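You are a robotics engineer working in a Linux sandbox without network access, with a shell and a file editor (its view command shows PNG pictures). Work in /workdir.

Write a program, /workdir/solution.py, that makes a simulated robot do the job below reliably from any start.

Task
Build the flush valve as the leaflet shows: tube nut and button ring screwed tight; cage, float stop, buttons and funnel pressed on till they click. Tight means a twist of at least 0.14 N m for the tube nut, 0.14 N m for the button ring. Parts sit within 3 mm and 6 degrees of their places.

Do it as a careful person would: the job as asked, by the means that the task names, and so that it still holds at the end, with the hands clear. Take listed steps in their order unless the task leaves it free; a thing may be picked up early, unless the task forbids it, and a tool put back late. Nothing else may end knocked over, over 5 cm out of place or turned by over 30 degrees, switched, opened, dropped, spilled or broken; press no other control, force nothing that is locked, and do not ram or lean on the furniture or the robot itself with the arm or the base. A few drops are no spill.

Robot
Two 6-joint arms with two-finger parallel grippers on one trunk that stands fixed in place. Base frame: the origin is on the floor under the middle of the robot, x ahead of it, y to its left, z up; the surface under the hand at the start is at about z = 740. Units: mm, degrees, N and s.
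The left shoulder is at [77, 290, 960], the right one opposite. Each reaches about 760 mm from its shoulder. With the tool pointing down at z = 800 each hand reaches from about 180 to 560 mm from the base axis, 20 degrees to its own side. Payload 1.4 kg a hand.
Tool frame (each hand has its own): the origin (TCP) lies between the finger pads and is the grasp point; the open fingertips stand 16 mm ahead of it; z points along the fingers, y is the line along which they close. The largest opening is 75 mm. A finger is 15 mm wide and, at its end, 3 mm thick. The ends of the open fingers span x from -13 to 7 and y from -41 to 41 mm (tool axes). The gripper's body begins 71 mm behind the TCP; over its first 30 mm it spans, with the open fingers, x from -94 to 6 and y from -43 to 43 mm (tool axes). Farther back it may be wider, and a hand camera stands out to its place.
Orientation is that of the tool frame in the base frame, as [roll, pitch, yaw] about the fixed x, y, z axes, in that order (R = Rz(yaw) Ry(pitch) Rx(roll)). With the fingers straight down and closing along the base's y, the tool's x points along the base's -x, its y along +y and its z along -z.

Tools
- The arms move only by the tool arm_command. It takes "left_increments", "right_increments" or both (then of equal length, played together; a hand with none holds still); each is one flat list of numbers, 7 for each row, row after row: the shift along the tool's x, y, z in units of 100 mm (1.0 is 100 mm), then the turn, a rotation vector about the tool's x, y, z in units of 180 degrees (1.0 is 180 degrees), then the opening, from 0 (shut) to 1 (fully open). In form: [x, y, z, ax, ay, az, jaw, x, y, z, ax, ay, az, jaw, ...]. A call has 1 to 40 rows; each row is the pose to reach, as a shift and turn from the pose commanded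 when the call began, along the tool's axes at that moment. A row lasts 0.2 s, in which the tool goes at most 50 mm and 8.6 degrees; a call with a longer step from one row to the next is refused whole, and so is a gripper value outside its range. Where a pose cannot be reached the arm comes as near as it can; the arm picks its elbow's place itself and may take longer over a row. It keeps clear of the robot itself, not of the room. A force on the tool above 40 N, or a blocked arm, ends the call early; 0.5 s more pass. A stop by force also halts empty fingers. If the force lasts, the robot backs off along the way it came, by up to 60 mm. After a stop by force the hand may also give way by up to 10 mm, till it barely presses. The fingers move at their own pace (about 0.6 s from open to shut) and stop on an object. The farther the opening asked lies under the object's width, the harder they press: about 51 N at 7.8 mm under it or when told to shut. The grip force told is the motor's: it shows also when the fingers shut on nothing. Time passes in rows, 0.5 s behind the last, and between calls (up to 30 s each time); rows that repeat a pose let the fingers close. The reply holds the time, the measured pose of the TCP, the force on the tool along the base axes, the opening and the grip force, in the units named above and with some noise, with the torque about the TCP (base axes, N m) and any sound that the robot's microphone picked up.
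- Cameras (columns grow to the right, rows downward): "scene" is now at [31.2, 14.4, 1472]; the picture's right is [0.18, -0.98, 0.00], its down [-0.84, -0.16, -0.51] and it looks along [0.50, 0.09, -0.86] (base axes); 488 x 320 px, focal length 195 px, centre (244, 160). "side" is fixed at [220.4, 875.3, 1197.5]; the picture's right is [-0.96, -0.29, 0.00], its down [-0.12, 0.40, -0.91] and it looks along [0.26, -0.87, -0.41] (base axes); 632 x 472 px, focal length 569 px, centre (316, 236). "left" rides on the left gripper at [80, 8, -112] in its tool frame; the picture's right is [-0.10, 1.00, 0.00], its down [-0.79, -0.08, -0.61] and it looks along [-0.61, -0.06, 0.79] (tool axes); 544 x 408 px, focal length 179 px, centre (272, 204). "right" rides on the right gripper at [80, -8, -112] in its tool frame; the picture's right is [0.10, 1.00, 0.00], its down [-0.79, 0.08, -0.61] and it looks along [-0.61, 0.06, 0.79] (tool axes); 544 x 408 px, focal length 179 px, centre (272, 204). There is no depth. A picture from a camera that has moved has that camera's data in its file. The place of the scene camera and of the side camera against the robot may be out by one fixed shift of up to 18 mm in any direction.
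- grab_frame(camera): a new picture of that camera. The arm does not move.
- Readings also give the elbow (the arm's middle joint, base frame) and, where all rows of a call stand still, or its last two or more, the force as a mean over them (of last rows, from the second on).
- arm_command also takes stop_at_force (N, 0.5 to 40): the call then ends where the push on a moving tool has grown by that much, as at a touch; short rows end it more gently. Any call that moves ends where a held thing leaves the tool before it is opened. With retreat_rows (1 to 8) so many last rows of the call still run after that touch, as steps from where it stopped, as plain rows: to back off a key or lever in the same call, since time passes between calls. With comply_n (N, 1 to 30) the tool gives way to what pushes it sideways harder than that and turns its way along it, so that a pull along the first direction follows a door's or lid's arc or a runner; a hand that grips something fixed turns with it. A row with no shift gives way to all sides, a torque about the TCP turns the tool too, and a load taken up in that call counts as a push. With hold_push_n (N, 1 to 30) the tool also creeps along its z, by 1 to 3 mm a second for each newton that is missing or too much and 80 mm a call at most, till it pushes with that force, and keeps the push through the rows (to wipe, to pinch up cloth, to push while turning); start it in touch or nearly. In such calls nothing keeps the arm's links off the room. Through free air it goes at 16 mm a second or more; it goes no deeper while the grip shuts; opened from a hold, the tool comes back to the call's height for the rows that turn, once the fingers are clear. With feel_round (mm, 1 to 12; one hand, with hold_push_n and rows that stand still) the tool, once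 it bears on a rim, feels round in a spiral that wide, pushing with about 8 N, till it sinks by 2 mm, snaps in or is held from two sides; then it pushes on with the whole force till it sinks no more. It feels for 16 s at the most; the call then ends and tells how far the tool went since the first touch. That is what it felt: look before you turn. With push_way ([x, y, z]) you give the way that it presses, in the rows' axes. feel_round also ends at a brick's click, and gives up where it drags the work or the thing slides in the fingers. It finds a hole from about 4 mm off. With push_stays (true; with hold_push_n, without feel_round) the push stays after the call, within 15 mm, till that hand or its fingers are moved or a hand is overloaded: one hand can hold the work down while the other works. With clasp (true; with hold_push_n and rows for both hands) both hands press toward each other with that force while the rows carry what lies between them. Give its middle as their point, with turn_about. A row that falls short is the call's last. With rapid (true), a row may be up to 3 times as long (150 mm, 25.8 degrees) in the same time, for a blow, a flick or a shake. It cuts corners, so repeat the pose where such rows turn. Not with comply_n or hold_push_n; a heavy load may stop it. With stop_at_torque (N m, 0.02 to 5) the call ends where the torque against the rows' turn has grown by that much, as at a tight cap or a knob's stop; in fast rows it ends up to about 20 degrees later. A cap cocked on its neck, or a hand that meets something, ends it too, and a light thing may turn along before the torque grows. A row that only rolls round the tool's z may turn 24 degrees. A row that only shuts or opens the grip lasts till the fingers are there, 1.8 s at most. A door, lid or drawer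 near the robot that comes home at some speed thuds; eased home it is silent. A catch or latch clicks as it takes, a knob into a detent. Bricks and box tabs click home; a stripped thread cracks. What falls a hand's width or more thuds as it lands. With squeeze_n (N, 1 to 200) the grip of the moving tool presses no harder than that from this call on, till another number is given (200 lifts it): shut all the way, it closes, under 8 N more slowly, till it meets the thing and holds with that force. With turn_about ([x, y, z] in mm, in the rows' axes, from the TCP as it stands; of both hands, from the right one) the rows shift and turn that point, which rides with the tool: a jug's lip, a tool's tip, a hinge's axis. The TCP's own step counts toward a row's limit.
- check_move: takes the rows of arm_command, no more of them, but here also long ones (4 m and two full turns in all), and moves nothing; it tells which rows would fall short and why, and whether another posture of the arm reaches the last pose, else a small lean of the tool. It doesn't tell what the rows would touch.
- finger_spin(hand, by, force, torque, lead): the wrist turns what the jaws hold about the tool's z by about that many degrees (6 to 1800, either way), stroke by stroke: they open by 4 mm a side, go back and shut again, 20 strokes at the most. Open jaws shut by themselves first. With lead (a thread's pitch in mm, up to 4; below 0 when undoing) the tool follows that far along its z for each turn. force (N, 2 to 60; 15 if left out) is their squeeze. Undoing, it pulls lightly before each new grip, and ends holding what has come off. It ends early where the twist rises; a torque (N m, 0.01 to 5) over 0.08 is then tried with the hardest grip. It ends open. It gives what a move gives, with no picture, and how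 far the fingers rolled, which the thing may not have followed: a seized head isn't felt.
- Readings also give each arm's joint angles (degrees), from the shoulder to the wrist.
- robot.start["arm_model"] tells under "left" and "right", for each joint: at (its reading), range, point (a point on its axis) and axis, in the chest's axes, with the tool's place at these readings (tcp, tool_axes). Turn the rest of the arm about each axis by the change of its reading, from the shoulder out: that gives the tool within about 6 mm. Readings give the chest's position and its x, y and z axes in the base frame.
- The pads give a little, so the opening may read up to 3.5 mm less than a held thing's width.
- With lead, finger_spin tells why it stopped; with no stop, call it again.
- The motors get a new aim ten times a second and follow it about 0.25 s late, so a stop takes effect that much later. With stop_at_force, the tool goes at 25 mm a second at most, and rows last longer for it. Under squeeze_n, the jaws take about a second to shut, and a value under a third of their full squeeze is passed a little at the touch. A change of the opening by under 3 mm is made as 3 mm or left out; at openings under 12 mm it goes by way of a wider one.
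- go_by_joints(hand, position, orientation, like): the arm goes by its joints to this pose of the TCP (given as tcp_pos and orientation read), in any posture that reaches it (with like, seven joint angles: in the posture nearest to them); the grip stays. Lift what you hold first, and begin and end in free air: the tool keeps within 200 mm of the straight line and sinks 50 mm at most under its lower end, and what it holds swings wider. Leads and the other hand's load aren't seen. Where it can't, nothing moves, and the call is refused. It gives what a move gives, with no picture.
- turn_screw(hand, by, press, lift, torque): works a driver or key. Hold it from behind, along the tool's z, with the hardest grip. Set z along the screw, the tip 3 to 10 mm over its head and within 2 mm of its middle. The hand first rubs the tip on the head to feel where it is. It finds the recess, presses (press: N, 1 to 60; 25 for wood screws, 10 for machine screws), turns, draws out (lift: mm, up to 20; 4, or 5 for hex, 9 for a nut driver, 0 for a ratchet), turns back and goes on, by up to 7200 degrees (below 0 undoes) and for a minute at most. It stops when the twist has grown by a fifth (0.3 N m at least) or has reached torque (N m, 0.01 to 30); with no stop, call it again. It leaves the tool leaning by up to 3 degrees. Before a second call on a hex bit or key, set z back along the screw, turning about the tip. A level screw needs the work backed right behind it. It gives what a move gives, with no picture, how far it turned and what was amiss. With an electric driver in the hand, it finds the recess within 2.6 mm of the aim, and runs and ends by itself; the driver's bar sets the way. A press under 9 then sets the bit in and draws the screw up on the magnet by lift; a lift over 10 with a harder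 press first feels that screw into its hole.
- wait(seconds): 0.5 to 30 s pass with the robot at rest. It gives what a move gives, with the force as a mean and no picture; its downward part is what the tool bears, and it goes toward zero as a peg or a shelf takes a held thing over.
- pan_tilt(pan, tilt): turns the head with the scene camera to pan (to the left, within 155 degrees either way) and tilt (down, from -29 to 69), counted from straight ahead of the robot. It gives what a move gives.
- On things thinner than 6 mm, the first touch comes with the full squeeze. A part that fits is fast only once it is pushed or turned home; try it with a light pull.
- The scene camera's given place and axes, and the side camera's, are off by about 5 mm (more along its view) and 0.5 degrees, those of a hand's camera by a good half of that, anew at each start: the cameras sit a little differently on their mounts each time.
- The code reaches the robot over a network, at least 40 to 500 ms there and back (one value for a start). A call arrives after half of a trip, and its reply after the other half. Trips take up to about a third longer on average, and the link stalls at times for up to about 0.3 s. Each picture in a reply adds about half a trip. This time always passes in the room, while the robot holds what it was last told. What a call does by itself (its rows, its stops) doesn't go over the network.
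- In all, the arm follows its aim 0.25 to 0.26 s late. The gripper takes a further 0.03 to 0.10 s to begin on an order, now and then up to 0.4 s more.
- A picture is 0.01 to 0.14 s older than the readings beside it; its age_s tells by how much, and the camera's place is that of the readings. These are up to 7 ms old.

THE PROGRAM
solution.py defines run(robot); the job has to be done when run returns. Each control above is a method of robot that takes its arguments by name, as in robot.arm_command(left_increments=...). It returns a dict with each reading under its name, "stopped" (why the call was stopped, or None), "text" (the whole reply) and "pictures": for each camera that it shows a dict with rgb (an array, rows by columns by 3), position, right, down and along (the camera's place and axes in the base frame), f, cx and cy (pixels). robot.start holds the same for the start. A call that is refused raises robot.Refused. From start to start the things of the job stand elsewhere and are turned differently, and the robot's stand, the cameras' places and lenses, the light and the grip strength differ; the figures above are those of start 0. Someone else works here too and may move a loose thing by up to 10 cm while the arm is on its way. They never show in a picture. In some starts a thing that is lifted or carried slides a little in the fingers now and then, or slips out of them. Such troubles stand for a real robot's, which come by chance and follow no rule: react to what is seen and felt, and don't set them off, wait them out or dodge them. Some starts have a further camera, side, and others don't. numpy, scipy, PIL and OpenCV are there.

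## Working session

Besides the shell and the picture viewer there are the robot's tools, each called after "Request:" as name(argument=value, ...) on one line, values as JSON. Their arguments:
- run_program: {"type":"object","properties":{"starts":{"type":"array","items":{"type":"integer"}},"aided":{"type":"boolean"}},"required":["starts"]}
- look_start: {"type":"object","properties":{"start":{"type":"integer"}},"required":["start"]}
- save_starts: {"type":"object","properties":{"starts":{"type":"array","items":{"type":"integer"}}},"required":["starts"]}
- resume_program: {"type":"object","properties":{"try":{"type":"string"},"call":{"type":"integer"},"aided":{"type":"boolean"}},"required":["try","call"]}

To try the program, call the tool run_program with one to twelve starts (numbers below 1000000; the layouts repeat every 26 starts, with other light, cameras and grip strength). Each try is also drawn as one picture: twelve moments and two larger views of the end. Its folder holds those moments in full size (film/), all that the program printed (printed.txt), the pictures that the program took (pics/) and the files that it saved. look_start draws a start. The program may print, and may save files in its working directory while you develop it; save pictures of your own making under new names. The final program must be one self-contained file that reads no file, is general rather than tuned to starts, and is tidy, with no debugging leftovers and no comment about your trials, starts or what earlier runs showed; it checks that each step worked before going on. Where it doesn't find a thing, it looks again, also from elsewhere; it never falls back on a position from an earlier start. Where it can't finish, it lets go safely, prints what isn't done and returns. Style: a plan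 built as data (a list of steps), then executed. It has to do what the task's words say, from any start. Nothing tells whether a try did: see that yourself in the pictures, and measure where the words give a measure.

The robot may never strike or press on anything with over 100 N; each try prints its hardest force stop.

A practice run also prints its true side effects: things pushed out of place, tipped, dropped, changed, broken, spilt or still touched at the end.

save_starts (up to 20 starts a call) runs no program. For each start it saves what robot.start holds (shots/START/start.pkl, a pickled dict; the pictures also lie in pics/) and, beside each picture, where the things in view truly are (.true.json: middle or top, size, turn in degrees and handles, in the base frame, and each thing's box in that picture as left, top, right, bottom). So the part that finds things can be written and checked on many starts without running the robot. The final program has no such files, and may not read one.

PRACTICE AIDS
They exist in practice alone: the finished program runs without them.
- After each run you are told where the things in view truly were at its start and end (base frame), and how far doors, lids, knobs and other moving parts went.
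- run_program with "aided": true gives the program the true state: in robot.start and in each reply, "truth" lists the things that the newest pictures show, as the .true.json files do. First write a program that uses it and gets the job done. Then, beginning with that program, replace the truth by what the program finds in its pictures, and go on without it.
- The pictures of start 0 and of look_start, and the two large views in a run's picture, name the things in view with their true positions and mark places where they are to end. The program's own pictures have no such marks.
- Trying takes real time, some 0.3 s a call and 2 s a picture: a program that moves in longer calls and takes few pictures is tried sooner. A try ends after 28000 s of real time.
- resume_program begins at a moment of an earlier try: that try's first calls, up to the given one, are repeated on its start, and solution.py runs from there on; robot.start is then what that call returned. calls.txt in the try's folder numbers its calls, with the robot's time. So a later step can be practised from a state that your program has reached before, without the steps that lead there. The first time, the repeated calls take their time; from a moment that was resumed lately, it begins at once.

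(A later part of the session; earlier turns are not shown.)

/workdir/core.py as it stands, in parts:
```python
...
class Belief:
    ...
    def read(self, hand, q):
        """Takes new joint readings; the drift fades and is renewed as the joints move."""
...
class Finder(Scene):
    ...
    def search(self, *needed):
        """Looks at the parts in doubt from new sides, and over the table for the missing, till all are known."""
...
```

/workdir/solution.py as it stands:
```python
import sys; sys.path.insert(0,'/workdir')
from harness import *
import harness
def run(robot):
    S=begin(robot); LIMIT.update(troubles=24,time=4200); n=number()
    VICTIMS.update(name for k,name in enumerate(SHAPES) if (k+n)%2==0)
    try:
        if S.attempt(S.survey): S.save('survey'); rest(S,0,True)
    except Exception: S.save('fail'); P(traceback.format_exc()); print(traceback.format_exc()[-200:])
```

Request:
run_program(starts=[118,119,120,121,122,123,124], aided=true)

```text
start 118: the program ran to its end; ended at 2958 s after 2182 calls; force stops 0; side effects: none; picture: runs/038_start118/film.png
truly, at the start (base frame, mm): valve foot middle [517.0, 126.0, 790.0], turned 83.0 degrees; valve seal middle [488.0, 259.0, 747.0], turned 100.0 degrees; valve piston middle [569.0, 263.0, 774.0], turned 168.0 degrees; ring float middle [456.0, 400.0, 755.0], turned -151.0 degrees; overflow tube middle [552.0, -198.0, 807.0], turned -117.0 degrees; side float middle [699.0, 133.0, 754.0], turned -78.0 degrees; valve cover middle [573.0, -319.0, 755.0], turned 100.0 degrees; tube nut middle [452.0, -83.0, 747.0], turned 47.0 degrees; valve cage middle [668.0, 282.0, 768.0], turned -104.0 degrees; float stop middle [685.0, 77.0, 748.0], turned -128.0 degrees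; button ring middle [465.0, -184.0, 747.0], turned -123.0 degrees; large flush button middle [618.0, 59.0, 749.0], turned 125.0 degrees; small flush button middle [451.0, -248.0, 747.0], turned -162.0 degrees; overflow funnel middle [709.0, -250.0, 753.0], turned -51.0 degrees
truly, at the end (base frame, mm): valve foot middle [423.0, 102.0, 790.0], turned 93.0 degrees; valve seal middle [424.0, 92.0, 763.0], turned 142.0 degrees; valve piston middle [424.0, 92.0, 804.0], turned -167.0 degrees; ring float middle [424.0, 92.0, 789.0], turned 88.0 degrees; overflow tube middle [421.0, 156.0, 823.0], turned -117.0 degrees; side float middle [426.0, 42.0, 804.0], turned -39.0 degrees; valve cover middle [422.0, 119.0, 864.0], turned 92.0 degrees; tube nut middle [421.0, 157.0, 772.0], turned 30.0 degrees; valve cage middle [424.0, 93.0, 806.0], turned 138.0 degrees; float stop middle [426.0, 43.0, 837.0], turned 173.0 degrees; button ring middle [423.0, 92.0, 870.0], turned -124.0 degrees; large flush button middle [423.0, 82.0, 880.0], turned 99.0 degrees; small flush button middle [423.0, 104.0, 880.0], turned -72.0 degrees; overflow funnel middle [421.0, 157.0, 891.0], turned 10.0 degrees
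98 drop foot 0.46
205 drop nut 0.30
210 Trouble: INJECTED: the held thing left the tool
453 Trouble: the nut does not go on
1101 The nut is tight at 0.50 N m.
1204 drop piston 0.95
1210 Trouble: INJECTED: the held thing left the tool
1234 Trouble: the piston is not on its base
1434 drop cage 0.15
1436 Trouble: INJECTED: the held thing left the tool
1590 The cage has clicked.
1720 drop float stop 0.35
1726 Trouble: INJECTED: the held thing left the tool
2010 Trouble: the float stop does not go on
2180 The float stop has clicked.
2282 drop button ring 0.36
2285 Trouble: INJECTED: the held thing left the tool
2599 The button ring is tight at 0.52 N m.
2625 drop small button 0.91
2636 Trouble: INJECTED: the held thing left the tool
2781 The small button has clicked.
2850 The large button has clicked.
2942 The funnel has clicked.
2958 UNDONE [] calls 2182 cpu 496

start 119: the program ran to its end; ended at 1996 s after 1518 calls; force stops 0; side effects: none; picture: runs/038_start119/film.png
truly, at the start (base frame, mm): valve foot middle [503.0, 100.0, 790.0], turned 160.0 degrees; valve seal middle [306.0, 3.0, 747.0], turned -142.0 degrees; valve piston middle [359.0, 404.0, 774.0], turned -166.0 degrees; ring float middle [346.0, 204.0, 755.0], turned -148.0 degrees; overflow tube middle [528.0, -228.0, 807.0], turned -89.0 degrees; side float middle [366.0, 79.0, 754.0], turned 128.0 degrees; valve cover middle [554.0, -360.0, 755.0], turned 115.0 degrees; tube nut middle [373.0, -269.0, 747.0], turned -113.0 degrees; valve cage middle [465.0, 258.0, 768.0], turned 53.0 degrees; float stop middle [518.0, 352.0, 748.0], turned 133.0 degrees; button ring middle [414.0, -91.0, 747.0], turned 86.0 degrees; large flush button middle [421.0, -18.0, 749.0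], turned 64.0 degrees; small flush button middle [362.0, -186.0, 747.0], turned 43.0 degrees; overflow funnel middle [344.0, -403.0, 753.0], turned 117.0 degrees
truly, at the end (base frame, mm): valve foot middle [330.0, 49.0, 790.0], turned 78.0 degrees; valve seal middle [329.0, 41.0, 763.0], turned -100.0 degrees; valve piston middle [328.0, 41.0, 804.0], turned 90.0 degrees; ring float middle [328.0, 41.0, 789.0], turned 88.0 degrees; overflow tube middle [342.0, 103.0, 823.0], turned 98.0 degrees; side float middle [318.0, -8.0, 804.0], turned -139.0 degrees; valve cover middle [334.0, 66.0, 864.0], turned 77.0 degrees; tube nut middle [342.0, 103.0, 772.0], turned 98.0 degrees; valve cage middle [328.0, 40.0, 806.0], turned 17.0 degrees; float stop middle [318.0, -8.0, 837.0], turned -4.0 degrees; button ring middle [328.0, 41.0, 870.0], turned 160.0 degrees; large flush button middle [325.0, 31.0, 880.0], turned 71.0 degrees; small flush button middle [330.0, 52.0, 880.0], turned -42.0 degrees; overflow funnel middle [342.0, 103.0, 891.0], turned -103.0 degrees
90 drop seal 0.53
92 Trouble: INJECTED: the held thing left the tool
152 drop side float 0.87
157 Trouble: INJECTED: the held thing left the tool
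196 Trouble: stopped in row 8 (left hand): the held thing left the tool; the commanded pose is now the measured one
263 drop tube 0.49
271 Trouble: INJECTED: the held thing left the tool
735 The nut is tight at 0.43 N m.
879 drop ring float 0.56
884 Trouble: INJECTED: the held thing left the tool
1049 The cage has clicked.
1107 Trouble: the float stop is not where it was
1174 The float stop has clicked.
1193 drop cover 0.69
1203 Trouble: INJECTED: the held thing left the tool
1545 The button ring is tight at 0.45 N m.
1680 The small button has clicked.
1697 Trouble: the large button is not where it was
1760 drop large button 0.50
1762 Trouble: INJECTED: the held thing left the tool
1904 The large button has clicked.
1924 drop funnel 0.29
1931 Trouble: INJECTED: the held thing left the tool
1981 The funnel has clicked.
1996 UNDONE [] calls 1518 cpu 431

start 120: the program ran to its end; ended at 1772 s after 1331 calls; force stops 0; side effects: none; picture: runs/038_start120/film.png
truly, at the start (base frame, mm): valve foot middle [566.0, -59.0, 790.0], turned -91.0 degrees; valve seal middle [313.0, -8.0, 747.0], turned 174.0 degrees; valve piston middle [601.0, 108.0, 774.0], turned 168.0 degrees; ring float middle [472.0, 128.0, 755.0], turned 70.0 degrees; overflow tube middle [635.0, -242.0, 807.0], turned -76.0 degrees; side float middle [394.0, 307.0, 754.0], turned -145.0 degrees; valve cover middle [695.0, -396.0, 755.0], turned -77.0 degrees; tube nut middle [429.0, -210.0, 747.0], turned 8.0 degrees; valve cage middle [504.0, 239.0, 768.0], turned 173.0 degrees; float stop middle [405.0, 407.0, 748.0], turned -131.0 degrees; button ring middle [436.0, -465.0, 747.0], turned 136.0 degrees; large flush button middle [389.0, -344.0, 749.0], turned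 149.0 degrees; small flush button middle [475.0, -356.0, 747.0], turned -177.0 degrees; overflow funnel middle [463.0, -289.0, 753.0], turned 127.0 degrees
truly, at the end (base frame, mm): valve foot middle [331.0, 50.0, 790.0], turned 88.0 degrees; valve seal middle [331.0, 40.0, 763.0], turned 132.0 degrees; valve piston middle [331.0, 40.0, 804.0], turned 68.0 degrees; ring float middle [331.0, 40.0, 789.0], turned 7.0 degrees; overflow tube middle [332.0, 105.0, 823.0], turned -69.0 degrees; side float middle [329.0, -9.0, 804.0], turned 53.0 degrees; valve cover middle [331.0, 67.0, 864.0], turned 88.0 degrees; tube nut middle [333.0, 105.0, 772.0], turned 46.0 degrees; valve cage middle [331.0, 41.0, 806.0], turned -24.0 degrees; float stop middle [329.0, -9.0, 837.0], turned 168.0 degrees; button ring middle [330.0, 41.0, 870.0], turned -75.0 degrees; large flush button middle [330.0, 31.0, 880.0], turned 65.0 degrees; small flush button middle [331.0, 53.0, 880.0], turned -14.0 degrees; overflow funnel middle [333.0, 105.0, 891.0], turned -168.0 degrees
136 drop foot 0.41
140 Trouble: INJECTED: the held thing left the tool
270 drop nut 0.47
278 Trouble: INJECTED: the held thing left the tool
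633 The nut is tight at 0.41 N m.
714 drop piston 0.61
723 Trouble: INJECTED: the held thing left the tool
955 drop cage 0.56
960 Trouble: INJECTED: the held thing left the tool
1090 The cage has clicked.
1178 drop float stop 0.60
1183 Trouble: INJECTED: the held thing left the tool
1288 The float stop has clicked.
1370 drop button ring 0.61
1377 Trouble: INJECTED: the held thing left the tool
1485 The button ring is tight at 0.34 N m.
1514 drop small button 0.85
1518 Trouble: INJECTED: the held thing left the tool
1644 The small button has clicked.
1705 The large button has clicked.
1754 The funnel has clicked.
1772 UNDONE [] calls 1331 cpu 352

start 121: the program ran to its end; ended at 2251 s after 1382 calls; force stops 0; side effects: none; picture: runs/038_start121/film.png
truly, at the start (base frame, mm): valve foot middle [475.0, -99.0, 790.0], turned -90.0 degrees; valve seal middle [338.0, -186.0, 747.0], turned 35.0 degrees; valve piston middle [568.0, 2.0, 774.0], turned 8.0 degrees; ring float middle [448.0, 139.0, 755.0], turned -42.0 degrees; overflow tube middle [594.0, -245.0, 807.0], turned -56.0 degrees; side float middle [437.0, 67.0, 754.0], turned -83.0 degrees; valve cover middle [539.0, -427.0, 755.0], turned 104.0 degrees; tube nut middle [356.0, -55.0, 747.0], turned -14.0 degrees; valve cage middle [588.0, -121.0, 768.0], turned -31.0 degrees; float stop middle [536.0, 192.0, 748.0], turned 103.0 degrees; button ring middle [405.0, -282.0, 747.0], turned 69.0 degrees; large flush button middle [633.0, -6.0, 749.0], turned -129.0 degrees; small flush button middle [423.0, -206.0, 747.0], turned 52.0 degrees; overflow funnel middle [381.0, -386.0, 753.0], turned 98.0 degrees
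truly, at the end (base frame, mm): valve foot middle [334.0, 92.0, 790.0], turned 86.0 degrees; valve seal middle [177.0, 99.0, 53.0], turned 109.0 degrees; valve piston middle [568.0, 2.0, 774.0], turned 8.0 degrees; ring float middle [448.0, 139.0, 755.0], turned -42.0 degrees; overflow tube middle [337.0, 147.0, 823.0], turned -9.0 degrees; side float middle [437.0, 67.0, 754.0], turned -83.0 degrees; valve cover middle [539.0, -427.0, 755.0], turned 104.0 degrees; tube nut middle [337.0, 147.0, 772.0], turned -148.0 degrees; valve cage middle [584.0, -122.0, 768.0], turned -28.0 degrees; float stop middle [536.0, 192.0, 748.0], turned 103.0 degrees; button ring middle [405.0, -282.0, 747.0], turned 69.0 degrees; large flush button middle [633.0, -6.0, 749.0], turned -129.0 degrees; small flush button middle [423.0, -206.0, 747.0], turned 52.0 degrees; overflow funnel middle [381.0, -386.0, 753.0], turned 98.0 degrees
125 drop tube 0.38
128 Trouble: INJECTED: the held thing left the tool
161 Trouble: no grasp brings the tube nearer to its place
180 Trouble: no grasp brings the tube nearer to its place
201 Trouble: no grasp brings the tube nearer to its place
238 Trouble: no grasp brings the tube nearer to its place
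787 The nut is tight at 0.45 N m.
806 drop seal 0.87
820 Trouble: INJECTED: the held thing left the tool
968 Trouble: cannot find the seal
1114 Trouble: cannot find the seal
1268 Trouble: cannot find the seal
1418 Trouble: cannot find the seal
1675 Trouble: cannot find the seal
1816 Trouble: cannot find the seal
1959 Trouble: cannot find the seal
2100 Trouble: cannot find the seal
2242 Trouble: cannot find the seal
2251 UNDONE ['seal', 'piston', 'ring float', 'cage', 'side float', 'float stop', 'cover', 'button ring', 'small button', 'large button', 'funnel'] calls 1382 cpu 560

start 122: the program ran to its end; ended at 2066 s after 1420 calls; force stops 0; side effects: none; picture: runs/038_start122/film.png
truly, at the start (base frame, mm): valve foot middle [451.0, -110.0, 790.0], turned 7.0 degrees; valve seal middle [609.0, 85.0, 747.0], turned -3.0 degrees; valve piston middle [564.0, 3.0, 774.0], turned -142.0 degrees; ring float middle [406.0, -18.0, 755.0], turned 98.0 degrees; overflow tube middle [531.0, -331.0, 807.0], turned -115.0 degrees; side float middle [336.0, 142.0, 754.0], turned 150.0 degrees; valve cover middle [326.0, -302.0, 755.0], turned 147.0 degrees; tube nut middle [577.0, -94.0, 747.0], turned 25.0 degrees; valve cage middle [509.0, 154.0, 768.0], turned 117.0 degrees; float stop middle [466.0, -27.0, 748.0], turned -147.0 degrees; button ring middle [444.0, -410.0, 747.0], turned -154.0 degrees; large flush button middle [633.0, -230.0, 749.0], turned 149.0 degrees; small flush button middle [508.0, -460.0, 747.0], turned 79.0 degrees; overflow funnel middle [718.0, -351.0, 753.0], turned -133.0 degrees
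truly, at the end (base frame, mm): valve foot middle [325.0, -54.0, 790.0], turned -88.0 degrees; valve seal middle [325.0, -45.0, 763.0], turned -12.0 degrees; valve piston middle [324.0, -45.0, 804.0], turned 79.0 degrees; ring float middle [324.0, -44.0, 789.0], turned 5.0 degrees; overflow tube middle [327.0, -109.0, 823.0], turned -26.0 degrees; side float middle [323.0, 5.0, 804.0], turned 85.0 degrees; valve cover middle [326.0, -71.0, 864.0], turned -88.0 degrees; tube nut middle [327.0, -109.0, 772.0], turned 33.0 degrees; valve cage middle [325.0, -45.0, 806.0], turned 115.0 degrees; float stop middle [323.0, 5.0, 837.0], turned 36.0 degrees; button ring middle [325.0, -45.0, 870.0], turned 174.0 degrees; large flush button middle [325.0, -35.0, 880.0], turned -121.0 degrees; small flush button middle [326.0, -57.0, 880.0], turned -117.0 degrees; overflow funnel middle [327.0, -109.0, 891.0], turned -82.0 degrees
131 drop foot 0.92
135 Trouble: INJECTED: the held thing left the tool
265 drop nut 0.28
267 Trouble: INJECTED: the held thing left the tool
621 The nut is tight at 0.38 N m.
671 Trouble: stopped in row 7 (left hand): the held thing left the tool; the commanded pose is now the measured one
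733 drop piston 0.70
736 Trouble: INJECTED: the held thing left the tool
933 drop cage 0.27
943 Trouble: INJECTED: the held thing left the tool
1107 The cage has clicked.
1193 drop float stop 0.40
1197 Trouble: INJECTED: the held thing left the tool
1274 The float stop has clicked.
1361 drop button ring 0.81
1366 Trouble: INJECTED: the held thing left the tool
1696 The button ring is tight at 0.35 N m.
1723 drop small button 0.87
1735 Trouble: INJECTED: the held thing left the tool
1914 The small button has clicked.
1979 The large button has clicked.
2052 The funnel has clicked.
2066 UNDONE [] calls 1420 cpu 385

start 123: the program ran to its end; ended at 1235 s after 711 calls; force stops 0; side effects: none; picture: runs/038_start123/film.png
truly, at the start (base frame, mm): valve foot middle [477.0, -118.0, 790.0], turned -130.0 degrees; valve seal middle [336.0, 152.0, 747.0], turned 126.0 degrees; valve piston middle [266.0, 315.0, 774.0], turned -119.0 degrees; ring float middle [268.0, 49.0, 755.0], turned -132.0 degrees; overflow tube middle [350.0, -290.0, 807.0], turned -104.0 degrees; side float middle [396.0, 36.0, 754.0], turned 128.0 degrees; valve cover middle [529.0, -403.0, 755.0], turned 84.0 degrees; tube nut middle [439.0, -280.0, 747.0], turned -47.0 degrees; valve cage middle [485.0, 256.0, 768.0], turned 144.0 degrees; float stop middle [276.0, -142.0, 748.0], turned 39.0 degrees; button ring middle [266.0, -366.0, 747.0], turned -33.0 degrees; large flush button middle [216.0, -232.0, 749.0], turned -5.0 degrees; small flush button middle [312.0, -44.0, 747.0], turned -51.0 degrees; overflow funnel middle [325.0, -231.0, 753.0], turned -176.0 degrees
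truly, at the end (base frame, mm): valve foot middle [311.0, 35.0, 790.0], turned 86.0 degrees; valve seal middle [382.0, -14.0, 747.0], turned -151.0 degrees; valve piston middle [266.0, 315.0, 774.0], turned -119.0 degrees; ring float middle [464.0, -3.0, 755.0], turned 104.0 degrees; overflow tube middle [315.0, 90.0, 823.0], turned -87.0 degrees; side float middle [396.0, 36.0, 754.0], turned 128.0 degrees; valve cover middle [529.0, -403.0, 755.0], turned 84.0 degrees; tube nut middle [315.0, 90.0, 772.0], turned 20.0 degrees; valve cage middle [485.0, 256.0, 768.0], turned 144.0 degrees; float stop middle [276.0, -142.0, 748.0], turned 39.0 degrees; button ring middle [266.0, -366.0, 747.0], turned -33.0 degrees; large flush button middle [216.0, -232.0, 749.0], turned -5.0 degrees; small flush button middle [336.0, -154.0, 747.0], turned 89.0 degrees; overflow funnel middle [325.0, -231.0, 753.0], turned -176.0 degrees
103 drop seal 0.61
106 Trouble: INJECTED: the held thing left the tool
149 drop ring float 0.86
155 Trouble: INJECTED: the held thing left the tool
265 drop tube 0.72
268 Trouble: INJECTED: the held thing left the tool
763 The nut is tight at 0.53 N m.
812 Trouble: the seal has slipped out of the fingers
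836 Trouble: the seal is not on its base
882 Trouble: the fingers missed the seal
920 Trouble: the fingers missed the seal
954 Trouble: the fingers missed the seal
1099 Trouble: the fingers missed the seal
1136 Trouble: the fingers missed the seal
1167 Trouble: the fingers missed the seal
1196 Trouble: the fingers missed the seal
1226 Trouble: the fingers missed the seal
1235 UNDONE ['seal', 'piston', 'ring float', 'cage', 'side float', 'float stop', 'cover', 'button ring', 'small button', 'large button', 'funnel'] calls 711 cpu 305

start 124: the program ran to its end; ended at 1242 s after 688 calls; force stops 0; side effects: none; picture: runs/038_start124/film.png
truly, at the start (base frame, mm): valve foot middle [602.0, 217.0, 790.0], turned -28.0 degrees; valve seal middle [444.0, -150.0, 747.0], turned -59.0 degrees; valve piston middle [462.0, 26.0, 774.0], turned 93.0 degrees; ring float middle [380.0, 290.0, 755.0], turned 130.0 degrees; overflow tube middle [617.0, -325.0, 807.0], turned -87.0 degrees; side float middle [686.0, 91.0, 754.0], turned -144.0 degrees; valve cover middle [587.0, -200.0, 755.0], turned 16.0 degrees; tube nut middle [340.0, -158.0, 747.0], turned -121.0 degrees; valve cage middle [589.0, 49.0, 768.0], turned 172.0 degrees; float stop middle [500.0, -51.0, 748.0], turned 101.0 degrees; button ring middle [397.0, -332.0, 747.0], turned -100.0 degrees; large flush button middle [497.0, -439.0, 749.0], turned 3.0 degrees; small flush button middle [401.0, -212.0, 747.0], turned -143.0 degrees; overflow funnel middle [460.0, -510.0, 753.0], turned 56.0 degrees
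truly, at the end (base frame, mm): valve foot middle [374.0, 117.0, 790.0], turned 89.0 degrees; valve seal middle [419.0, 92.0, 751.0], turned 126.0 degrees; valve piston middle [357.0, -422.0, 774.0], turned -104.0 degrees; ring float middle [380.0, 290.0, 755.0], turned 130.0 degrees; overflow tube middle [375.0, 172.0, 823.0], turned -47.0 degrees; side float middle [686.0, 91.0, 754.0], turned -144.0 degrees; valve cover middle [587.0, -200.0, 755.0], turned 16.0 degrees; tube nut middle [374.0, 172.0, 772.0], turned -166.0 degrees; valve cage middle [589.0, 49.0, 768.0], turned 172.0 degrees; float stop middle [500.0, -51.0, 748.0], turned 101.0 degrees; button ring middle [397.0, -332.0, 747.0], turned -100.0 degrees; large flush button middle [497.0, -439.0, 749.0], turned 3.0 degrees; small flush button middle [401.0, -212.0, 747.0], turned -143.0 degrees; overflow funnel middle [460.0, -510.0, 753.0], turned 56.0 degrees
88 drop piston 0.91
90 Trouble: INJECTED: the held thing left the tool
167 drop foot 0.87
172 Trouble: INJECTED: the held thing left the tool
297 drop nut 0.70
304 Trouble: INJECTED: the held thing left the tool
332 Trouble: the nut is not on its base
784 The nut is tight at 0.48 N m.
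824 Trouble: the seal has slipped out of the fingers
850 Trouble: the seal is not on its base
878 Trouble: no grasp brings the seal nearer to its place
908 Trouble: no grasp brings the seal nearer to its place
948 Trouble: no grasp brings the seal nearer to its place
1086 Trouble: no grasp brings the seal nearer to its place
1122 Trouble: no grasp brings the seal nearer to its place
1158 Trouble: no grasp brings the seal nearer to its place
1198 Trouble: no grasp brings the seal nearer to its place
1237 Trouble: no grasp brings the seal nearer to its place
1242 UNDONE ['seal', 'piston', 'ring float', 'cage', 'side float', 'float stop', 'cover', 'button ring', 'small button', 'large button', 'funnel'] calls 688 cpu 359
```

```bash
cd /workdir && cp core.py solution.py; cp sol_v1.py solution.py; cat lg2.sh; ./lg2.sh 038_start123 770 890 'seal' | cut -c1-230
```

```text
#!/bin/bash
# lg2.sh run t0 t1 [keep-regex for ratings] : compact log by sim time
awk -v a=$2 -v b=$3 '$1>=a && $1<=b' runs/$1/log.txt | python3 -c "
import sys,re
keep=re.compile('${4:-foot}')
out=[]
for l in sys.stdin:
    l=re.sub(r' +',' ',l.strip()); t,_,l=l.partition(' ')
    if re.match(r'[<>] (fetch|next_move [a-z ]+\(\(|travel|close_on|bring_on|hover|pick|free_hands|search|attempt|mount .*\(|leave|watch .*T)',l): continue
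    if l.startswith('look'):
        w=l.split(); out.append('  L'+w[1]+w[2]+' '+' '.join(x for x in w[3:-2] if keep.match(x))); continue
    if ' moved ' in l:
        l=re.sub(r'\| foot.*|^.* moved|in hand.*','',l); out[-1]+=' mv'+re.sub(r'(\.\d)\d+',r'\1',l).replace('[ ','[').replace(' ]',']').replace('seat ',''); continue
    l=re.sub(r' arm | rows ',' ',l); l=re.sub(r' cpu.*|(left|right) hand out of reach.*',lambda m:' OOR' if 'reach' in m[0] else '',l); l=re.sub(r'M \S+ \S+ (\S+)',r'M\1',l); l=re.sub(r'stopped in row (\d+).*',r'STOP\1',l).replace('squeeze_n','sq').replace(\"'\",'')
    out.append(l[:130])
print('\n'.join(out))
"
#499 r 3 310.4 -29.8 785.7 F -3 -1 -0 M-0.01 jaw 15.0 57.6
#500 r 1 {sq: 200} 311.0 -29.4 785.6 F 2 1 -1 M-0.05 jaw 24.0 0.1
#501 r 4 313.6 -28.4 822.3 F 0 1 -0 M-0.02 jaw 24.0 0.0
  Lr#502  mv [0.8 -0.2 0.3] off [-0.0 0.2 0.8] tilt [0.1 0.4] 
< screw None
< mount None
== checkpoint nut call 502
> mount seal
< next_move (left,G(h10 l-15),-45.00,None,True)
> seize left seal G(h10 l-15) -45.00
#503 l 7 312.4 94.4 932.4 F -1 -0 -2 M-0.02 jaw 49.9 0.2
#504 l 1 {sq: 200} 313.7 95.1 933.4 F 1 -0 -0 M-0.02 jaw 31.0 0.1
#505 l 28 351.0 179.4 782.4 F 0 -1 1 M-0.03 jaw 31.0 0.1
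  Ll#507 seal:86 mv [0.1 -0.1 0.] 
#508 l 3 349.4 177.3 771.5 F -0 -0 0 M0.02 jaw 31.0 0.0
#509 l 3 349.6 176.3 760.1 F 0 0 1 M0.01 jaw 31.0 0.1
  Ll#511 seal:91 mv [0. -0.1 0.] 
#512 l 1 {sq: 200} 349.3 176.9 759.3 F 2 -1 0 M0.00 jaw 16.0 1.6
#513 l 4 349.5 176.0 788.5 F -0 -0 -1 M-0.01 jaw 16.3 2.4
  Ll#515 seal:47 mv [-0.4 0.7 -0.2] 
  Ll#515 seal:61 mv [-0. 0.2 -1.8] 
> park right
#516 r 4 315.4 -28.7 880.8 F -0 -0 -2 M-0.04 jaw 24.0 0.1
#517 r 14 189.7 -443.2 1008.5 F 1 -0 -0 M-0.01 jaw 24.0 0.0
#518 l 14 307.3 22.3 847.7 F 7 -4 1 M-0.07 jaw 16.0 0.1
#519 r 23 212.7 -32.2 896.8 F 6 -1 -2 M0.01 jaw 24.0 0.1
< watch (right)
#520 l 1 {sq: 2.5} 305.0 23.7 844.5 F -1 1 0 M0.00 jaw 0.0 0.2
PRINT Trouble: the seal has slipped out of the fingers
#521 l 1 {sq: 200} 305.2 24.1 844.5 F -1 1 -0 M0.01 jaw 16.0 0.1
#522 l 1 {sq: 2.5} 304.9 23.8 844.5 F 1 -0 -0 M-0.02 jaw 0.0 0.0
#523 l 3 305.9 23.5 844.4 F 1 -1 -1 M0.01 jaw 0.0 0.1
#524 l 1 {sq: 200} 306.2 23.7 844.4 F 0 -1 -0 M0.01 jaw 26.9 0.1
#525 l 4 309.5 21.0 872.3 F 5 -4 -1 M0.00 jaw 26.9 0.1
> look_on_base seal (left) (0,64.48)
  Ll#526 seal:17 mv [0. 0. -0.] off [0. 0. 0.] tilt [0. -0.] 
  Ll#526 seal:8 mv [-0. 0. -0.] off [0. -0. 64.4] tilt [0. -0.] 
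< look_on_base False
#527 l 3 309.1 20.8 902.9 F -1 1 -2 M-0.02 jaw 26.9 0.1
#528 l 27 435.8 22.7 809.4 F 4 -3 -0 M0.06 jaw 26.9 0.0
> look_on_base seal {left} (0,64.48)
  Ll#530 seal:11 mv [0.1 0. 0.] off [0. -0. 0.] tilt [0. -0.] 
  Ll#530 seal:0 mv [0. -0. 0.] off [0. 0. 64.4] tilt [0. -0.] 
< look_on_base False
#531 l 2 440.2 20.0 813.1 F -1 2 1 M0.02 jaw 26.9 0.1
> look_on_base seal {left} (0,64.48)
  Ll#533 seal:10 mv [0. 0. 0.] off [0. 0. 0.] tilt [0. -0.] 
  Ll#533 seal:0 mv [-0. -0. 0.] off [0. 0. 64.4] tilt [0. -0.] 
< look_on_base False
#534 l 2 438.7 20.9 811.1 F -2 1 -0 M0.02 jaw 26.9 0.0
> look_on_base seal {left} (0,64.48)
  Ll#536 seal:11 mv [0. 0. 0.] off [0. 0. 0.] tilt [0. -0.] 
  Ll#536 seal:0 mv [0. -0. 0.] off [0. 0. 64.4] tilt [0. -0.] 
< look_on_base False
> lose seal
PRINT Trouble: the seal is not on its base
> park left
#537 l 16 207.8 451.1 1007.6 F 1 2 3 M-0.05 jaw 26.9 0.1
> park right
#538 r 23 192.8 -442.2 1008.0 F -0 0 -1 M0.00 jaw 24.0 0.2
#539 l 22 331.8 -176.9 828.9 F -1 3 -0 M-0.02 jaw 26.9 0.1
  Ll#540 
  Ll#540 seal:95 mv [-0.3 -0.2 0.] 
unsure seal:1.1
#541 r 15 542.8 -154.8 904.9 F -9 -1 -2 M-0.02 jaw 24.0 0.1
  Lr#543 seal:91 mv [-0.3 -0.2 0.1] 
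  Lr#543 seal:92 mv [-0.1 -0. 0.] 
unsure
FOUND seal T(380,-8,754;yaw -180 tilt 180) trust 2.0 TRUE ([379.0, -15.0, 747.0], 180)
> mount seal
> tumble seal
> seize right seal G(h1.9 l160) -120.00
> park left
#544 l 23 207.9 449.7 1006.5 F 0 2 1 M0.03 jaw 26.9 0.1
#545 r 1 {sq: 200} 544.0 -154.7 904.5 F -1 -0 -1 M-0.03 jaw 59.8 0.1
#546 r 20 381.5 -22.9 782.8 F 0 -1 0 M0.06 jaw 59.8 0.1
  Lr#547 seal:95 mv [0. -0.2 0.] 
#548 r 3 379.6 -20.9 770.8 F -2 -1 2 M-0.01 jaw 59.8 0.1
#549 r 3 382.0 -20.8 759.0 F -1 -0 1 M-0.01 jaw 59.8 0.1
  Lr#550 seal:94 mv [-0. -0.1 0.] 
#551 r 1 {sq: 35} 383.4 -20.8 758.5 F -0 -0 1 M0.01 jaw 22.4 32.3
PRINT Trouble: the fingers missed the seal
#552 r 1 {sq: 35} 383.4 -20.8 758.5 F -0 -0 1 M0.00 jaw 22.4 32.7
#553 r 3 383.0 -20.4 758.6 F 3 1 -0 M0.02 jaw 22.4 32.4
#554 r 1 {sq: 200} 382.9 -20.8 758.4 F 1 0 -0 M0.02 jaw 56.3 0.0
#555 r 4 383.2 -20.4 793.3 F -0 -0 -1 M0.02 jaw 56.3 0.1
> lose seal
> park left
> park right
```

```bash
cd /workdir && cat src/c_parts.py
```

```text
# ---------------------------------------------------------------- the parts

SOCKET_X, ROD_X, BLUE_X, GREEN_X = 64.0, -50.0, -9.8, 12.1


def peg(radius, low, high, bevel, x=0.0):
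    return Lathe([(0, low), (radius, low), (radius, high - bevel), (radius - bevel, high), (0, high)], x)


def knob(radius, height, bore):
    return Lathe([(0, 10), (bore, 10), (bore, 0.8), (bore + 0.8, 0), (radius, 0), (radius, height - 1.5),
                  (radius - 1.5, height), (0, height)])


STEMS = {'blue stem': peg(3.45, 21.8, 30.8, 0.7, BLUE_X), 'green stem': peg(2.45, 21.8, 30.8, 0.7, GREEN_X)}
SHAPES = {
    'foot': Solid(sleeve(36, 0, 0, 16), Lathe([(29.4, 16), (33, 16), (33, 24), (30.6, 24), (29.4, 22.8)]),
                  peg(5, 16, 72, 1.1), peg(8, 15.5, 50, 0.3, ROD_X), peg(4, 50, 100, 1, ROD_X),
                  Lathe([(13.2, 15.8), (16.5, 15.8), (16.5, 34), (14.1, 34), (13.2, 33)], SOCKET_X),
                  box((-65.7, -32), (-14.6, 14.6), (0.3, 15.3)), box((30, 82.9), (-18.7, 18.7), (0.3, 15.6))),
    'tube': Solid(sleeve(13, 9.2, 0, 134)),
    'nut': Solid(Lathe([(16.8, 0), (20.9, 0), (20.9, 15), (13.3, 15), (13.3, 10), (16.8, 10)])),
    'seal': Solid(Lathe([(5.3, 0), (23.9, 0), (23.9, 3.8), (9.5, 3.8), (9.5, 13.8), (5.3, 13.8)]), give=0.04),
    'piston': Solid(Lathe([(5.4, 0), (22, 0), (22, 3.9), (11, 3.9), (11, 66.5), (9.5, 68), (0, 68), (0, 60),
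                           (5.4, 60)])),
    'ring float': Solid(sleeve(21.9, 11.6, 0, 30)),
    'cage': Solid(sleeve(28.9, 26.5, 0, 9.7), sleeve(28.9, 26.5, 29.7, 99.8)),
    'side float': Solid(sleeve(14.8, 4.4, 0, 28)),
    'float stop': Solid(knob(7.9, 17.1, 4.2)),
    'cover': Solid(Lathe([(0, 0), (24.3, 0), (25.2, 1), (25.2, 7.8), (28.9, 7.8), (28.9, 13.7), (21.9, 13.7),
                          (21.9, 21.8), (0, 21.8)]),
                   sleeve(18, 14.4, 7.9, 13.7, SOCKET_X), box((27, 48), (-7, 7), (8, 13.6)), *STEMS.values()),
    'button ring': Solid(sleeve(27.9, 22.6, 0, 15)),
    'large button': Solid(knob(10.4, 19, 3.7)),
    'small button': Solid(knob(7.4, 19, 2.7)),
    'funnel': Solid(Lathe([(13.3, 0), (16.4, 0), (16.4, 14.8), (20.9, 26), (17.7, 26), (13.3, 14.8)])),
}
COLOUR = {'foot': 'grey', 'tube': 'white', 'nut': 'black', 'seal': 'red', 'piston': 'blue', 'ring float': 'yellow',
          'cage': 'white', 'side float': 'green', 'float stop': 'orange', 'cover': 'grey', 'button ring': 'chrome',
          'large button': 'chrome', 'small button': 'chrome', 'funnel': 'blue'}
MARKS = {name: (Solid(stem), name.split()[0]) for name, stem in STEMS.items()}     # these stand out by their colour
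KEYED = ('foot', 'cover')         # all other parts are round
KNOBS = ('float stop', 'large button', 'small button')
REVERSIBLE = ('tube', 'ring float', 'side float', 'button ring', *KNOBS)      # in outline, both ends look the same

# Where a part is gripped: height on its axis, width there, how far along the fingers the pads meet it,
# and False if that grip serves only to move it over the table.
GRIPS = {'foot': [(50, 10, 4)], 'tube': [(108, 26, 7), (40, 26, 10, False)], 'nut': [(9.5, 41.8, 9)],
         'seal': [(10, 19, 11.5)], 'piston': [(50, 22, 7)], 'ring float': [(19, 43.8, 7)],
         'cage': [(82, 57.8, 4), (45, 57.8, 10, False)], 'side float': [(17, 29.6, 7)],
         'float stop': [(10, 15.8, 10), (9, 15.8, 13)], 'cover': [(18.5, 43.8, 12.5), (10.5, 57.8, 9, False)],
         'button ring': [(9.5, 55.8, 10)], 'large button': [(13, 20.8, 11.5)], 'small button': [(12.5, 14.8, 13)],
         'funnel': [(25, 41.8, 7)]}
UPSIDE_DOWN_GRIPS = {'nut': (5.5, 41.8, 9), 'seal': (1.9, 47.8, 9), 'piston': (2, 44, 7), 'float stop': (7, 15.8, 10),
                     'large button': (7, 20.8, 10), 'small button': (7, 14.8, 10), 'funnel': (7, 32.8, 9)}
LEANS, HEADINGS = np.arange(-180, 180, 5.0), np.arange(-180, 180, 15.0)
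PAD_X = 1.5


@dataclass(frozen=True)
class Grasp:
    lean: float
    height: float
    width: float
    depth: float
    mounts: bool = True
    x: float = 0.0

    def tool(self, heading):
        """The tool's pose in the part's frame; leaning fingers sit higher, so that their corners reach no lower."""
        tips = np.array([(x - PAD_X, z - self.depth) for x, z, _ in FINGER[0][:3]])
        upward = (abs(self.lean) < 55) - 1.0 * (abs(self.lean) > 125)
        dip = (upward * tips @ [np.sin(rad(self.lean)), np.cos(rad(self.lean))]).max() - tips[0, 1]
        raised = self.height + upward * max(dip, 0)
        return shift(self.x, 0, raised) @ down(heading, self.lean) @ shift(-PAD_X, 0, -self.depth)

    @property
    def pads(self):
        """Where in the tool's frame the pads meet the part."""
        return shift(PAD_X, 0, self.depth)

    def opening(self, spare):
        return min(round(self.width + 2 * spare), 75)


@lru_cache(maxsize=None)
def grasps(name):
    """The grasps of a part, and for each of them and each heading whether the open hand is clear of the part."""
    every, clear = [], []
    for grip in GRIPS[name]:
        here = [Grasp(lean, *grip) for lean in LEANS]
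        poses = np.array([g.tool(HEADINGS if name in KEYED else HEADINGS[:1]) for g in here])
        tips, *rest = (clearance(solid, poses.reshape(-1, 4, 4), [(SHAPES[name], np.eye(4))]).reshape(len(here), -1)
                       for solid in gripper('left', here[0].opening(4)))
        every += here
        clear += list(np.broadcast_to((tips > 0.3) & (np.min(rest, axis=0) > 3), (len(here), len(HEADINGS))))
    return every, np.array(clear)


def on_table(solid, R):
    """The pose in which a solid, turned so, touches the table with its middle over the origin."""
    return shift(*-carry(R, solid.middle)[:2], TABLE - carry(R, solid.extremes)[:, 2].min()) @ R


@lru_cache(maxsize=None)
def rests(name):
    """The poses in which a part can rest on the table; upright comes first."""
    solid, found = SHAPES[name], [np.eye(4)]
    if name not in KEYED:
        r, z = np.vstack([piece.profile for piece in solid.pieces]).T
        hull = ConvexHull(np.c_[np.r_[r, -r], np.r_[z, z]])
        for (a, b), (nr, nz, _) in zip(hull.points[hull.simplices], hull.equations):
            if nr > -0.01 and nz > -0.99 and norm(b - a) > 11:
                found.append(turn('y', 180 - deg(np.arctan2(nr, nz))))
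    return [on_table(solid, R) for R in found]


def props(name):
    """The poses in which a round part may lean on something, or lie on top of it."""
    return [shift(z=rise) @ on_table(SHAPES[name], turn('y', slant))
            for slant in np.arange(0, 181, 22.5) for rise in (0, 8, 16) if name not in KEYED]


def resting(name, T):
    """Whether a part at T rests on the table alone."""
    return any(abs(tilt(T) - tilt(R)) < 8 and abs(carry(T - R, SHAPES[name].middle)[2]) < 4 for R in rests(name))


def lying(T):
    return 20 < tilt(T) < 160
```

```bash
cd /workdir && ./lg2.sh 038_start124 795 880 'seal' | cut -c1-200 | head -70; ./lg2.sh 038_start122 630 700 'seal' | cut -c1-200 | head -50
```

```text
#514 r 3 369.0 65.9 878.3 F 0 -1 -4 M0.06 jaw 24.1 0.0
#515 r 1 {sq: 200} 369.4 65.4 878.2 F 1 0 -1 M0.00 jaw 31.1 0.0
#516 r 22 441.5 -131.5 790.7 F -0 0 1 M-0.02 jaw 31.1 0.1
  Lr#518 seal:81 mv [0. 0.1 0.] 
#519 r 4 438.4 -136.0 778.6 F -0 0 0 M0.00 jaw 31.1 0.2
#520 r 3 439.0 -134.4 767.2 F -1 -1 0 M-0.02 jaw 31.1 0.0
  Lr#522 seal:86 mv [0. 0.1 0.] 
#523 r 1 {sq: 200} 439.5 -134.6 766.7 F -1 -0 1 M-0.02 jaw 16.2 1.0
#524 r 4 440.5 -135.7 796.2 F -0 0 -2 M-0.02 jaw 16.2 1.4
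  Lr#526 seal:50 mv [0.5 0.2 -0.4] 
  Lr#526 seal:66 mv [0.5 0.1 -3.8] 
> park left
#527 l 7 375.2 175.0 932.0 F -2 0 -3 M-0.03 jaw 50.1 0.0
#528 l 14 202.4 446.7 1003.9 F -1 0 -2 M-0.01 jaw 50.1 0.0
#529 r 15 358.6 124.1 865.2 F 0 1 0 M0.04 jaw 16.0 0.0
#530 l 13 358.6 296.2 940.6 F 1 1 1 M0.02 jaw 50.1 0.0
< watch (left)
#531 r 1 {sq: 2.5} 358.2 123.4 862.5 F -1 -4 1 M0.01 jaw 0.0 32.5
PRINT Trouble: the seal has slipped out of the fingers
#532 r 1 {sq: 200} 358.4 123.5 862.4 F 1 3 -0 M0.01 jaw 16.0 0.1
#533 r 1 {sq: 2.5} 357.8 123.3 861.7 F 1 2 0 M0.03 jaw 0.0 0.1
#534 r 3 359.2 124.4 864.8 F -1 -6 -1 M0.01 jaw 0.0 0.0
#535 r 1 {sq: 200} 359.5 124.2 864.9 F 0 1 0 M-0.01 jaw 26.9 0.0
#536 r 4 360.3 124.6 890.6 F -0 -1 -1 M0.00 jaw 26.9 0.0
> look_on_base seal (right) (0,70.36)
  Lr#538 seal:5 mv [0. 0. 0.] off [0. 0. 0.] tilt [-0. -0.] 
  Lr#538 seal:17 mv [0.1 0. 0.] off [-0. -0. 70.3] tilt [-0. -0.] 
< look_on_base False
#539 l 2 357.9 295.5 953.7 F -1 -0 -2 M-0.03 jaw 50.1 0.1
#540 l 13 427.1 273.9 869.5 F -1 2 0 M0.02 jaw 50.1 0.1
> look_on_base seal {left} (0,70.36)
  Ll#541 seal:0 mv [0.2 -0.1 0.] off [0. 0. 0.] tilt [-0. -0.] 
  Ll#541 seal:0 mv [0.1 -0.1 0.] off [-0. -0. 70.3] tilt [-0. -0.] 
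< look_on_base False
#542 l 2 428.6 273.2 872.1 F 0 0 -0 M0.01 jaw 50.1 0.0
> look_on_base seal {left} (0,70.36)
  Ll#543 seal:11 mv [0.1 -0. 0.] off [0. 0. 0.] tilt [-0. -0.] 
  Ll#543 seal:0 mv [0.1 -0. 0.] off [-0. -0. 70.3] tilt [-0. -0.] 
< look_on_base False
#544 l 26 469.9 300.6 814.2 F 5 0 -1 M0.00 jaw 50.1 0.0
> look_on_base seal {left} (0,70.36)
  Ll#546 seal:7 mv [-0. 0. 0.] off [-0. 0. 0.] tilt [-0. -0.] 
  Ll#546  mv [-0.1 0. -0.] off [-0. -0. 70.3] tilt [-0. -0.] 
< look_on_base False
> lose seal
PRINT Trouble: the seal is not on its base
> park left
#547 l 16 202.8 445.9 1004.1 F 0 -1 -0 M-0.01 jaw 50.1 0.1
> park right
#548 r 3 360.0 123.1 921.0 F -2 -8 -3 M-0.01 jaw 26.9 0.1
#549 r 27 211.2 -456.6 1001.0 F 2 -1 2 M-0.02 jaw 26.9 0.0
#550 l 20 257.4 -35.6 847.4 F -1 2 0 M-0.03 jaw 50.1 0.0
  Ll#551 
  Ll#551 seal:84 mv [-0. 0.1 0.] 
unsure seal:0.4
#552 l 11 264.0 72.4 826.5 F 1 -2 0 M0.03 jaw 50.1 0.1
  Ll#554 seal:82 mv [0.2 0.1 -0.] 
  Ll#554 seal:89 mv [0.1 0.1 -0.] 
unsure seal:1.0
#555 l 2 264.4 71.8 842.8 F 0 0 -1 M0.00 jaw 50.1 0.1
#556 l 22 512.7 -25.5 824.3 F -3 2 1 M-0.01 jaw 50.1 0.0
  Ll#557 seal:93 mv [0.1 0.2 -0.] 
  Ll#557 seal:90 mv [0. 0.1 0.] 
unsure
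FOUND seal T(416,90,757;yaw -19 tilt 146) trust 2.1 TRUE ([419.0, 92.0, 751.0], 147)
> mount seal
> tumble seal
PRINT Trouble: no grasp brings the seal nearer to its place
> park left
#419 l 4 319.7 -0.4 824.8 F -0 -0 -2 M0.01 jaw 24.0 0.1
  Ll#421 seal:90 mv [-0.1 -0. -0.1] off [0.0 -0.4 0.6] tilt [1.1 -0.] 
< screw None
< mount None
== checkpoint nut call 421
> mount seal
< next_move (left,G(h10 l25),-15.00,None,True)
> seize left seal G(h10 l25) -15.00
#422 l 3 317.8 1.4 868.8 F -4 2 -2 M0.04 jaw 24.0 0.0
#423 l 1 {sq: 200} 318.4 1.0 869.5 F 1 -1 -0 M-0.01 jaw 31.0 0.1
#424 l 20 602.3 79.0 800.4 F -5 1 0 M-0.02 jaw 31.0 0.1
#425 l 3 609.4 82.2 789.1 F -4 0 1 M0.01 jaw 31.0 0.0
  Ll#426 seal:95 mv [0.4 -0.9 -0.] 
#427 l 4 608.1 84.1 777.3 F 1 -0 -1 M-0.03 jaw 31.0 0.0
#428 l 3 609.5 83.5 765.1 F 1 -1 0 M0.01 jaw 31.0 0.0
  Ll#429 seal:90 mv [0.2 -0.4 0.] 
#430 l 2 607.7 84.9 764.9 F 9 -5 -1 M0.01 jaw 31.0 0.0
  Ll#431 seal:89 mv [0.1 -0.2 0.] 
#432 l 1 {sq: 200} 607.9 84.9 766.5 F 2 -1 -1 M0.01 jaw 16.5 3.0
#433 l 4 610.2 86.6 800.3 F -12 4 0 M0.05 jaw 16.5 2.6
  Ll#434 seal:46 mv [0.7 -0.2 0.9] 
  Ll#434 seal:56 mv [1. -0. 1.1] 
  Ll#434 seal:48 mv [-2.4 0.7 3.6] 
  Ll#434 seal:65 mv [4.5 -1.3 9.4] 
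> park right
#435 r 6 333.9 -115.8 911.9 F 0 1 -2 M-0.02 jaw 49.9 0.1
#436 r 12 200.8 -451.0 998.6 F 2 -2 2 M0.01 jaw 49.9 0.1
#437 l 17 315.7 -53.7 859.4 F -1 4 -1 M-0.03 jaw 16.5 2.8
#438 r 12 275.8 -169.6 795.1 F 1 -1 2 M0.02 jaw 49.9 0.2
< watch (right)
  Ll#439 seal:59 mv [1.3 -0.4 0.7] off [1.7 -0.5 74.4] tilt [-0.1 -0.6] 
  Ll#439 seal:59 mv [2.8 -0.4 -0.2] off [1.9 0.9 73.5] tilt [0.2 -0.8] 
  Lr#440 seal:48 mv [-2.6 0.3 1.3] off [1.2 -3.0 75.7] tilt [0.5 1.3] 
#441 l 5 320.2 -52.7 844.6 F -0 0 1 M0.05 jaw 16.5 2.3
  Ll#443 seal:61 mv [-1.3 -1.1 0.3] off [1.8 0.8 61.4] tilt [0.4 -0.1] 
  Lr#443 seal:48 mv [-0.2 0. 0.] off [1.8 0.6 61.4] tilt [0.4 -0.1] 
  Ll#443 seal:65 mv [-0.1 -1.1 -0.1] off [1.9 2. 61.0] tilt [0.6 -1.5] 
  Lr#443 seal:53 mv [-2. 0.3 1.2] off [1.4 0.0 62.2] tilt [0.9 -0.4] 
#444 l 2 319.9 -50.8 841.3 F 2 -2 0 M-0.03 jaw 16.5 2.9
  Ll#446 seal:56 mv [-0.2 -0.1 -0.2] off [-0.0 0.4 57.6] tilt [0.4 -0.1] 
  Lr#446 seal:57 mv [-0.2 0.1 0.1] off [-0.1 0.2 57.7] tilt [0.3 -0.] 
  Ll#446 seal:61 mv [1.5 -0.2 -0.9] off [0.1 2.0 56.9] tilt [0.5 -1.5] 
  Lr#446 seal:59 mv [-2.3 0.3 1.2] off [-0.2 -0.1 58.2] tilt [0.6 -0.8] 
#447 l 7 319.8 -51.8 835.9 F -0 1 1 M0.00 jaw 16.2 0.9 STOP7
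PRINT Trouble: STOP7
#448 l 1 {sq: 200} 320.0 -51.5 836.1 F 0 0 -1 M0.02 jaw 16.2 0.7
#449 l 3 320.0 -51.5 836.1 F 0 -0 0 M0.00 jaw 16.2 0.4
#450 l 1 {sq: 200} 320.1 -51.4 836.1 F -0 0 -0 M-0.02 jaw 27.0 0.1
#451 l 4 321.1 -51.9 862.6 F 0 -2 -0 M0.01 jaw 27.0 0.1
> look_on_base seal (left) (0,52.82)
```

```bash
cd /workdir && cat pm.py | head -30; python3 pm.py 038_start123 790 815 left 3 450
```

```text
"""pm.py RUN t0 t1 hand [cols] [width]: montage of the last picture of each stop -> v/a.png"""
import sys,glob,json,os
from PIL import Image,ImageDraw
run,t0,t1,hand=sys.argv[1],float(sys.argv[2]),float(sys.argv[3]),sys.argv[4]
cols=int(sys.argv[5]) if len(sys.argv)>5 else 5; w=int(sys.argv[6]) if len(sys.argv)>6 else 300
C={int(l.split()[0]):(float(l.split()[1]),l.split()[3]) for l in open('runs/%s/calls.txt'%run)}
A=sorted((int(os.path.basename(f).split('_')[0]),f) for f in glob.glob('runs/%s/pics/*.png'%run) if not os.path.basename(f).startswith('000'))
F={g:f for g,(_,f) in zip([n for n in C if C[n][1]=='grab_frame'],A) if f.endswith(hand+'.png')}
N=[n for n in sorted(F) if n in C and t0<=C[n][0]<=t1 and n+1 not in F]
h=w*3//4; W=Image.new('RGB',(w*cols,h*((len(N)+cols-1)//cols)))
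for i,n in enumerate(N):
    m=Image.open(F[n]).rotate(180).resize((w,h)); j=json.load(open(F[n][:-3]+'json')); d=ImageDraw.Draw(m); d.rectangle((0,h-12,w,h),fill='black')
    d.text((2,h-12),'#%d %.0fs %s'%(n,C[n][0],[round(x) for x in j['position']]),fill='yellow'); W.paste(m,(w*(i%cols),h*(i//cols)))
W.save('v/a.png'); print(len(N))
2
```

View /workdir/v/a.png

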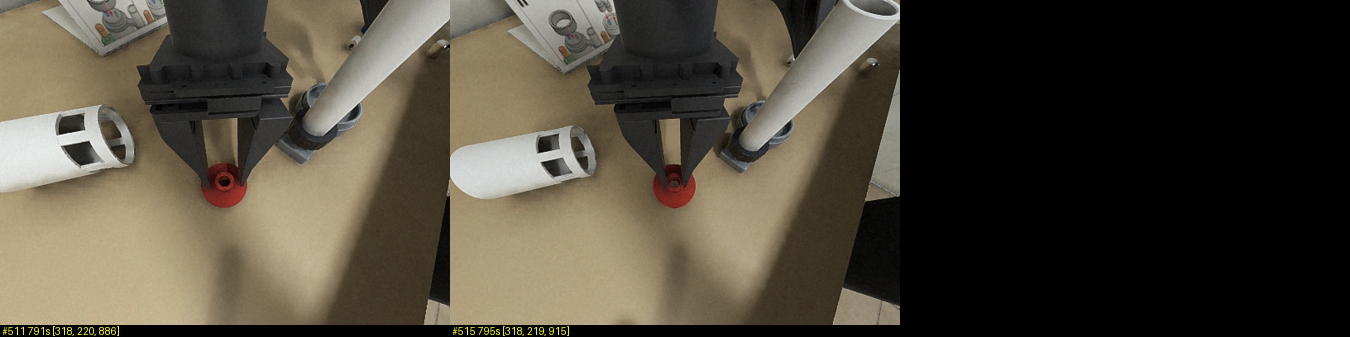

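```bash
cd /workdir && cat > t61.py <<'EOF'
"""seal grips in all logged runs"""
import glob,re
for f in sorted(glob.glob('runs/0[23]*/log.txt')):
    L=open(f).read().split('\n'); out=[]; on=False
    for i,l in enumerate(L):
        m=re.search(r'> seize (\w+) seal G\((\S+) (\S+)\)',l)
        if m: on=m[1][0]; out.append('\n   %s %s %s:'%(l.split()[0],m[2],m[3])); shut=False; n=0; continue
        if not on: continue
        m=re.search(r'#\d+ arm (\w) rows (\d+) (\{.*\})?.* jaw (\S+) (\S+)',l)
        if m and m[1]==on:
            j,g=float(m[4]),float(m[5])
            if not shut and m[2]=='1' and (j<20 or g>1): shut=True
            if shut:
                n+=1
                if j>25 and g<.5: on=False; out.append('open'); continue
                if n<9: out.append('%.1f/%.1f'%(j,g))
        if 'Trouble' in l: out.append('['+l.split('Trouble:')[1][:38]+']')
    if out: print(f.split('/')[1],' '.join(out[:60]))
EOF
python3 t61.py | grep -A200 029_start52 | cut -c1-170
```

```text
Traceback (most recent call last):
  File "/workdir/t61.py", line 17, in <module>
    if 'Trouble' in l: out.append('['+l.split('Trouble:')[1][:38]+']')
                                      ~~~~~~~~~~~~~~~~~~~^^^
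IndexError: list index out of range
```

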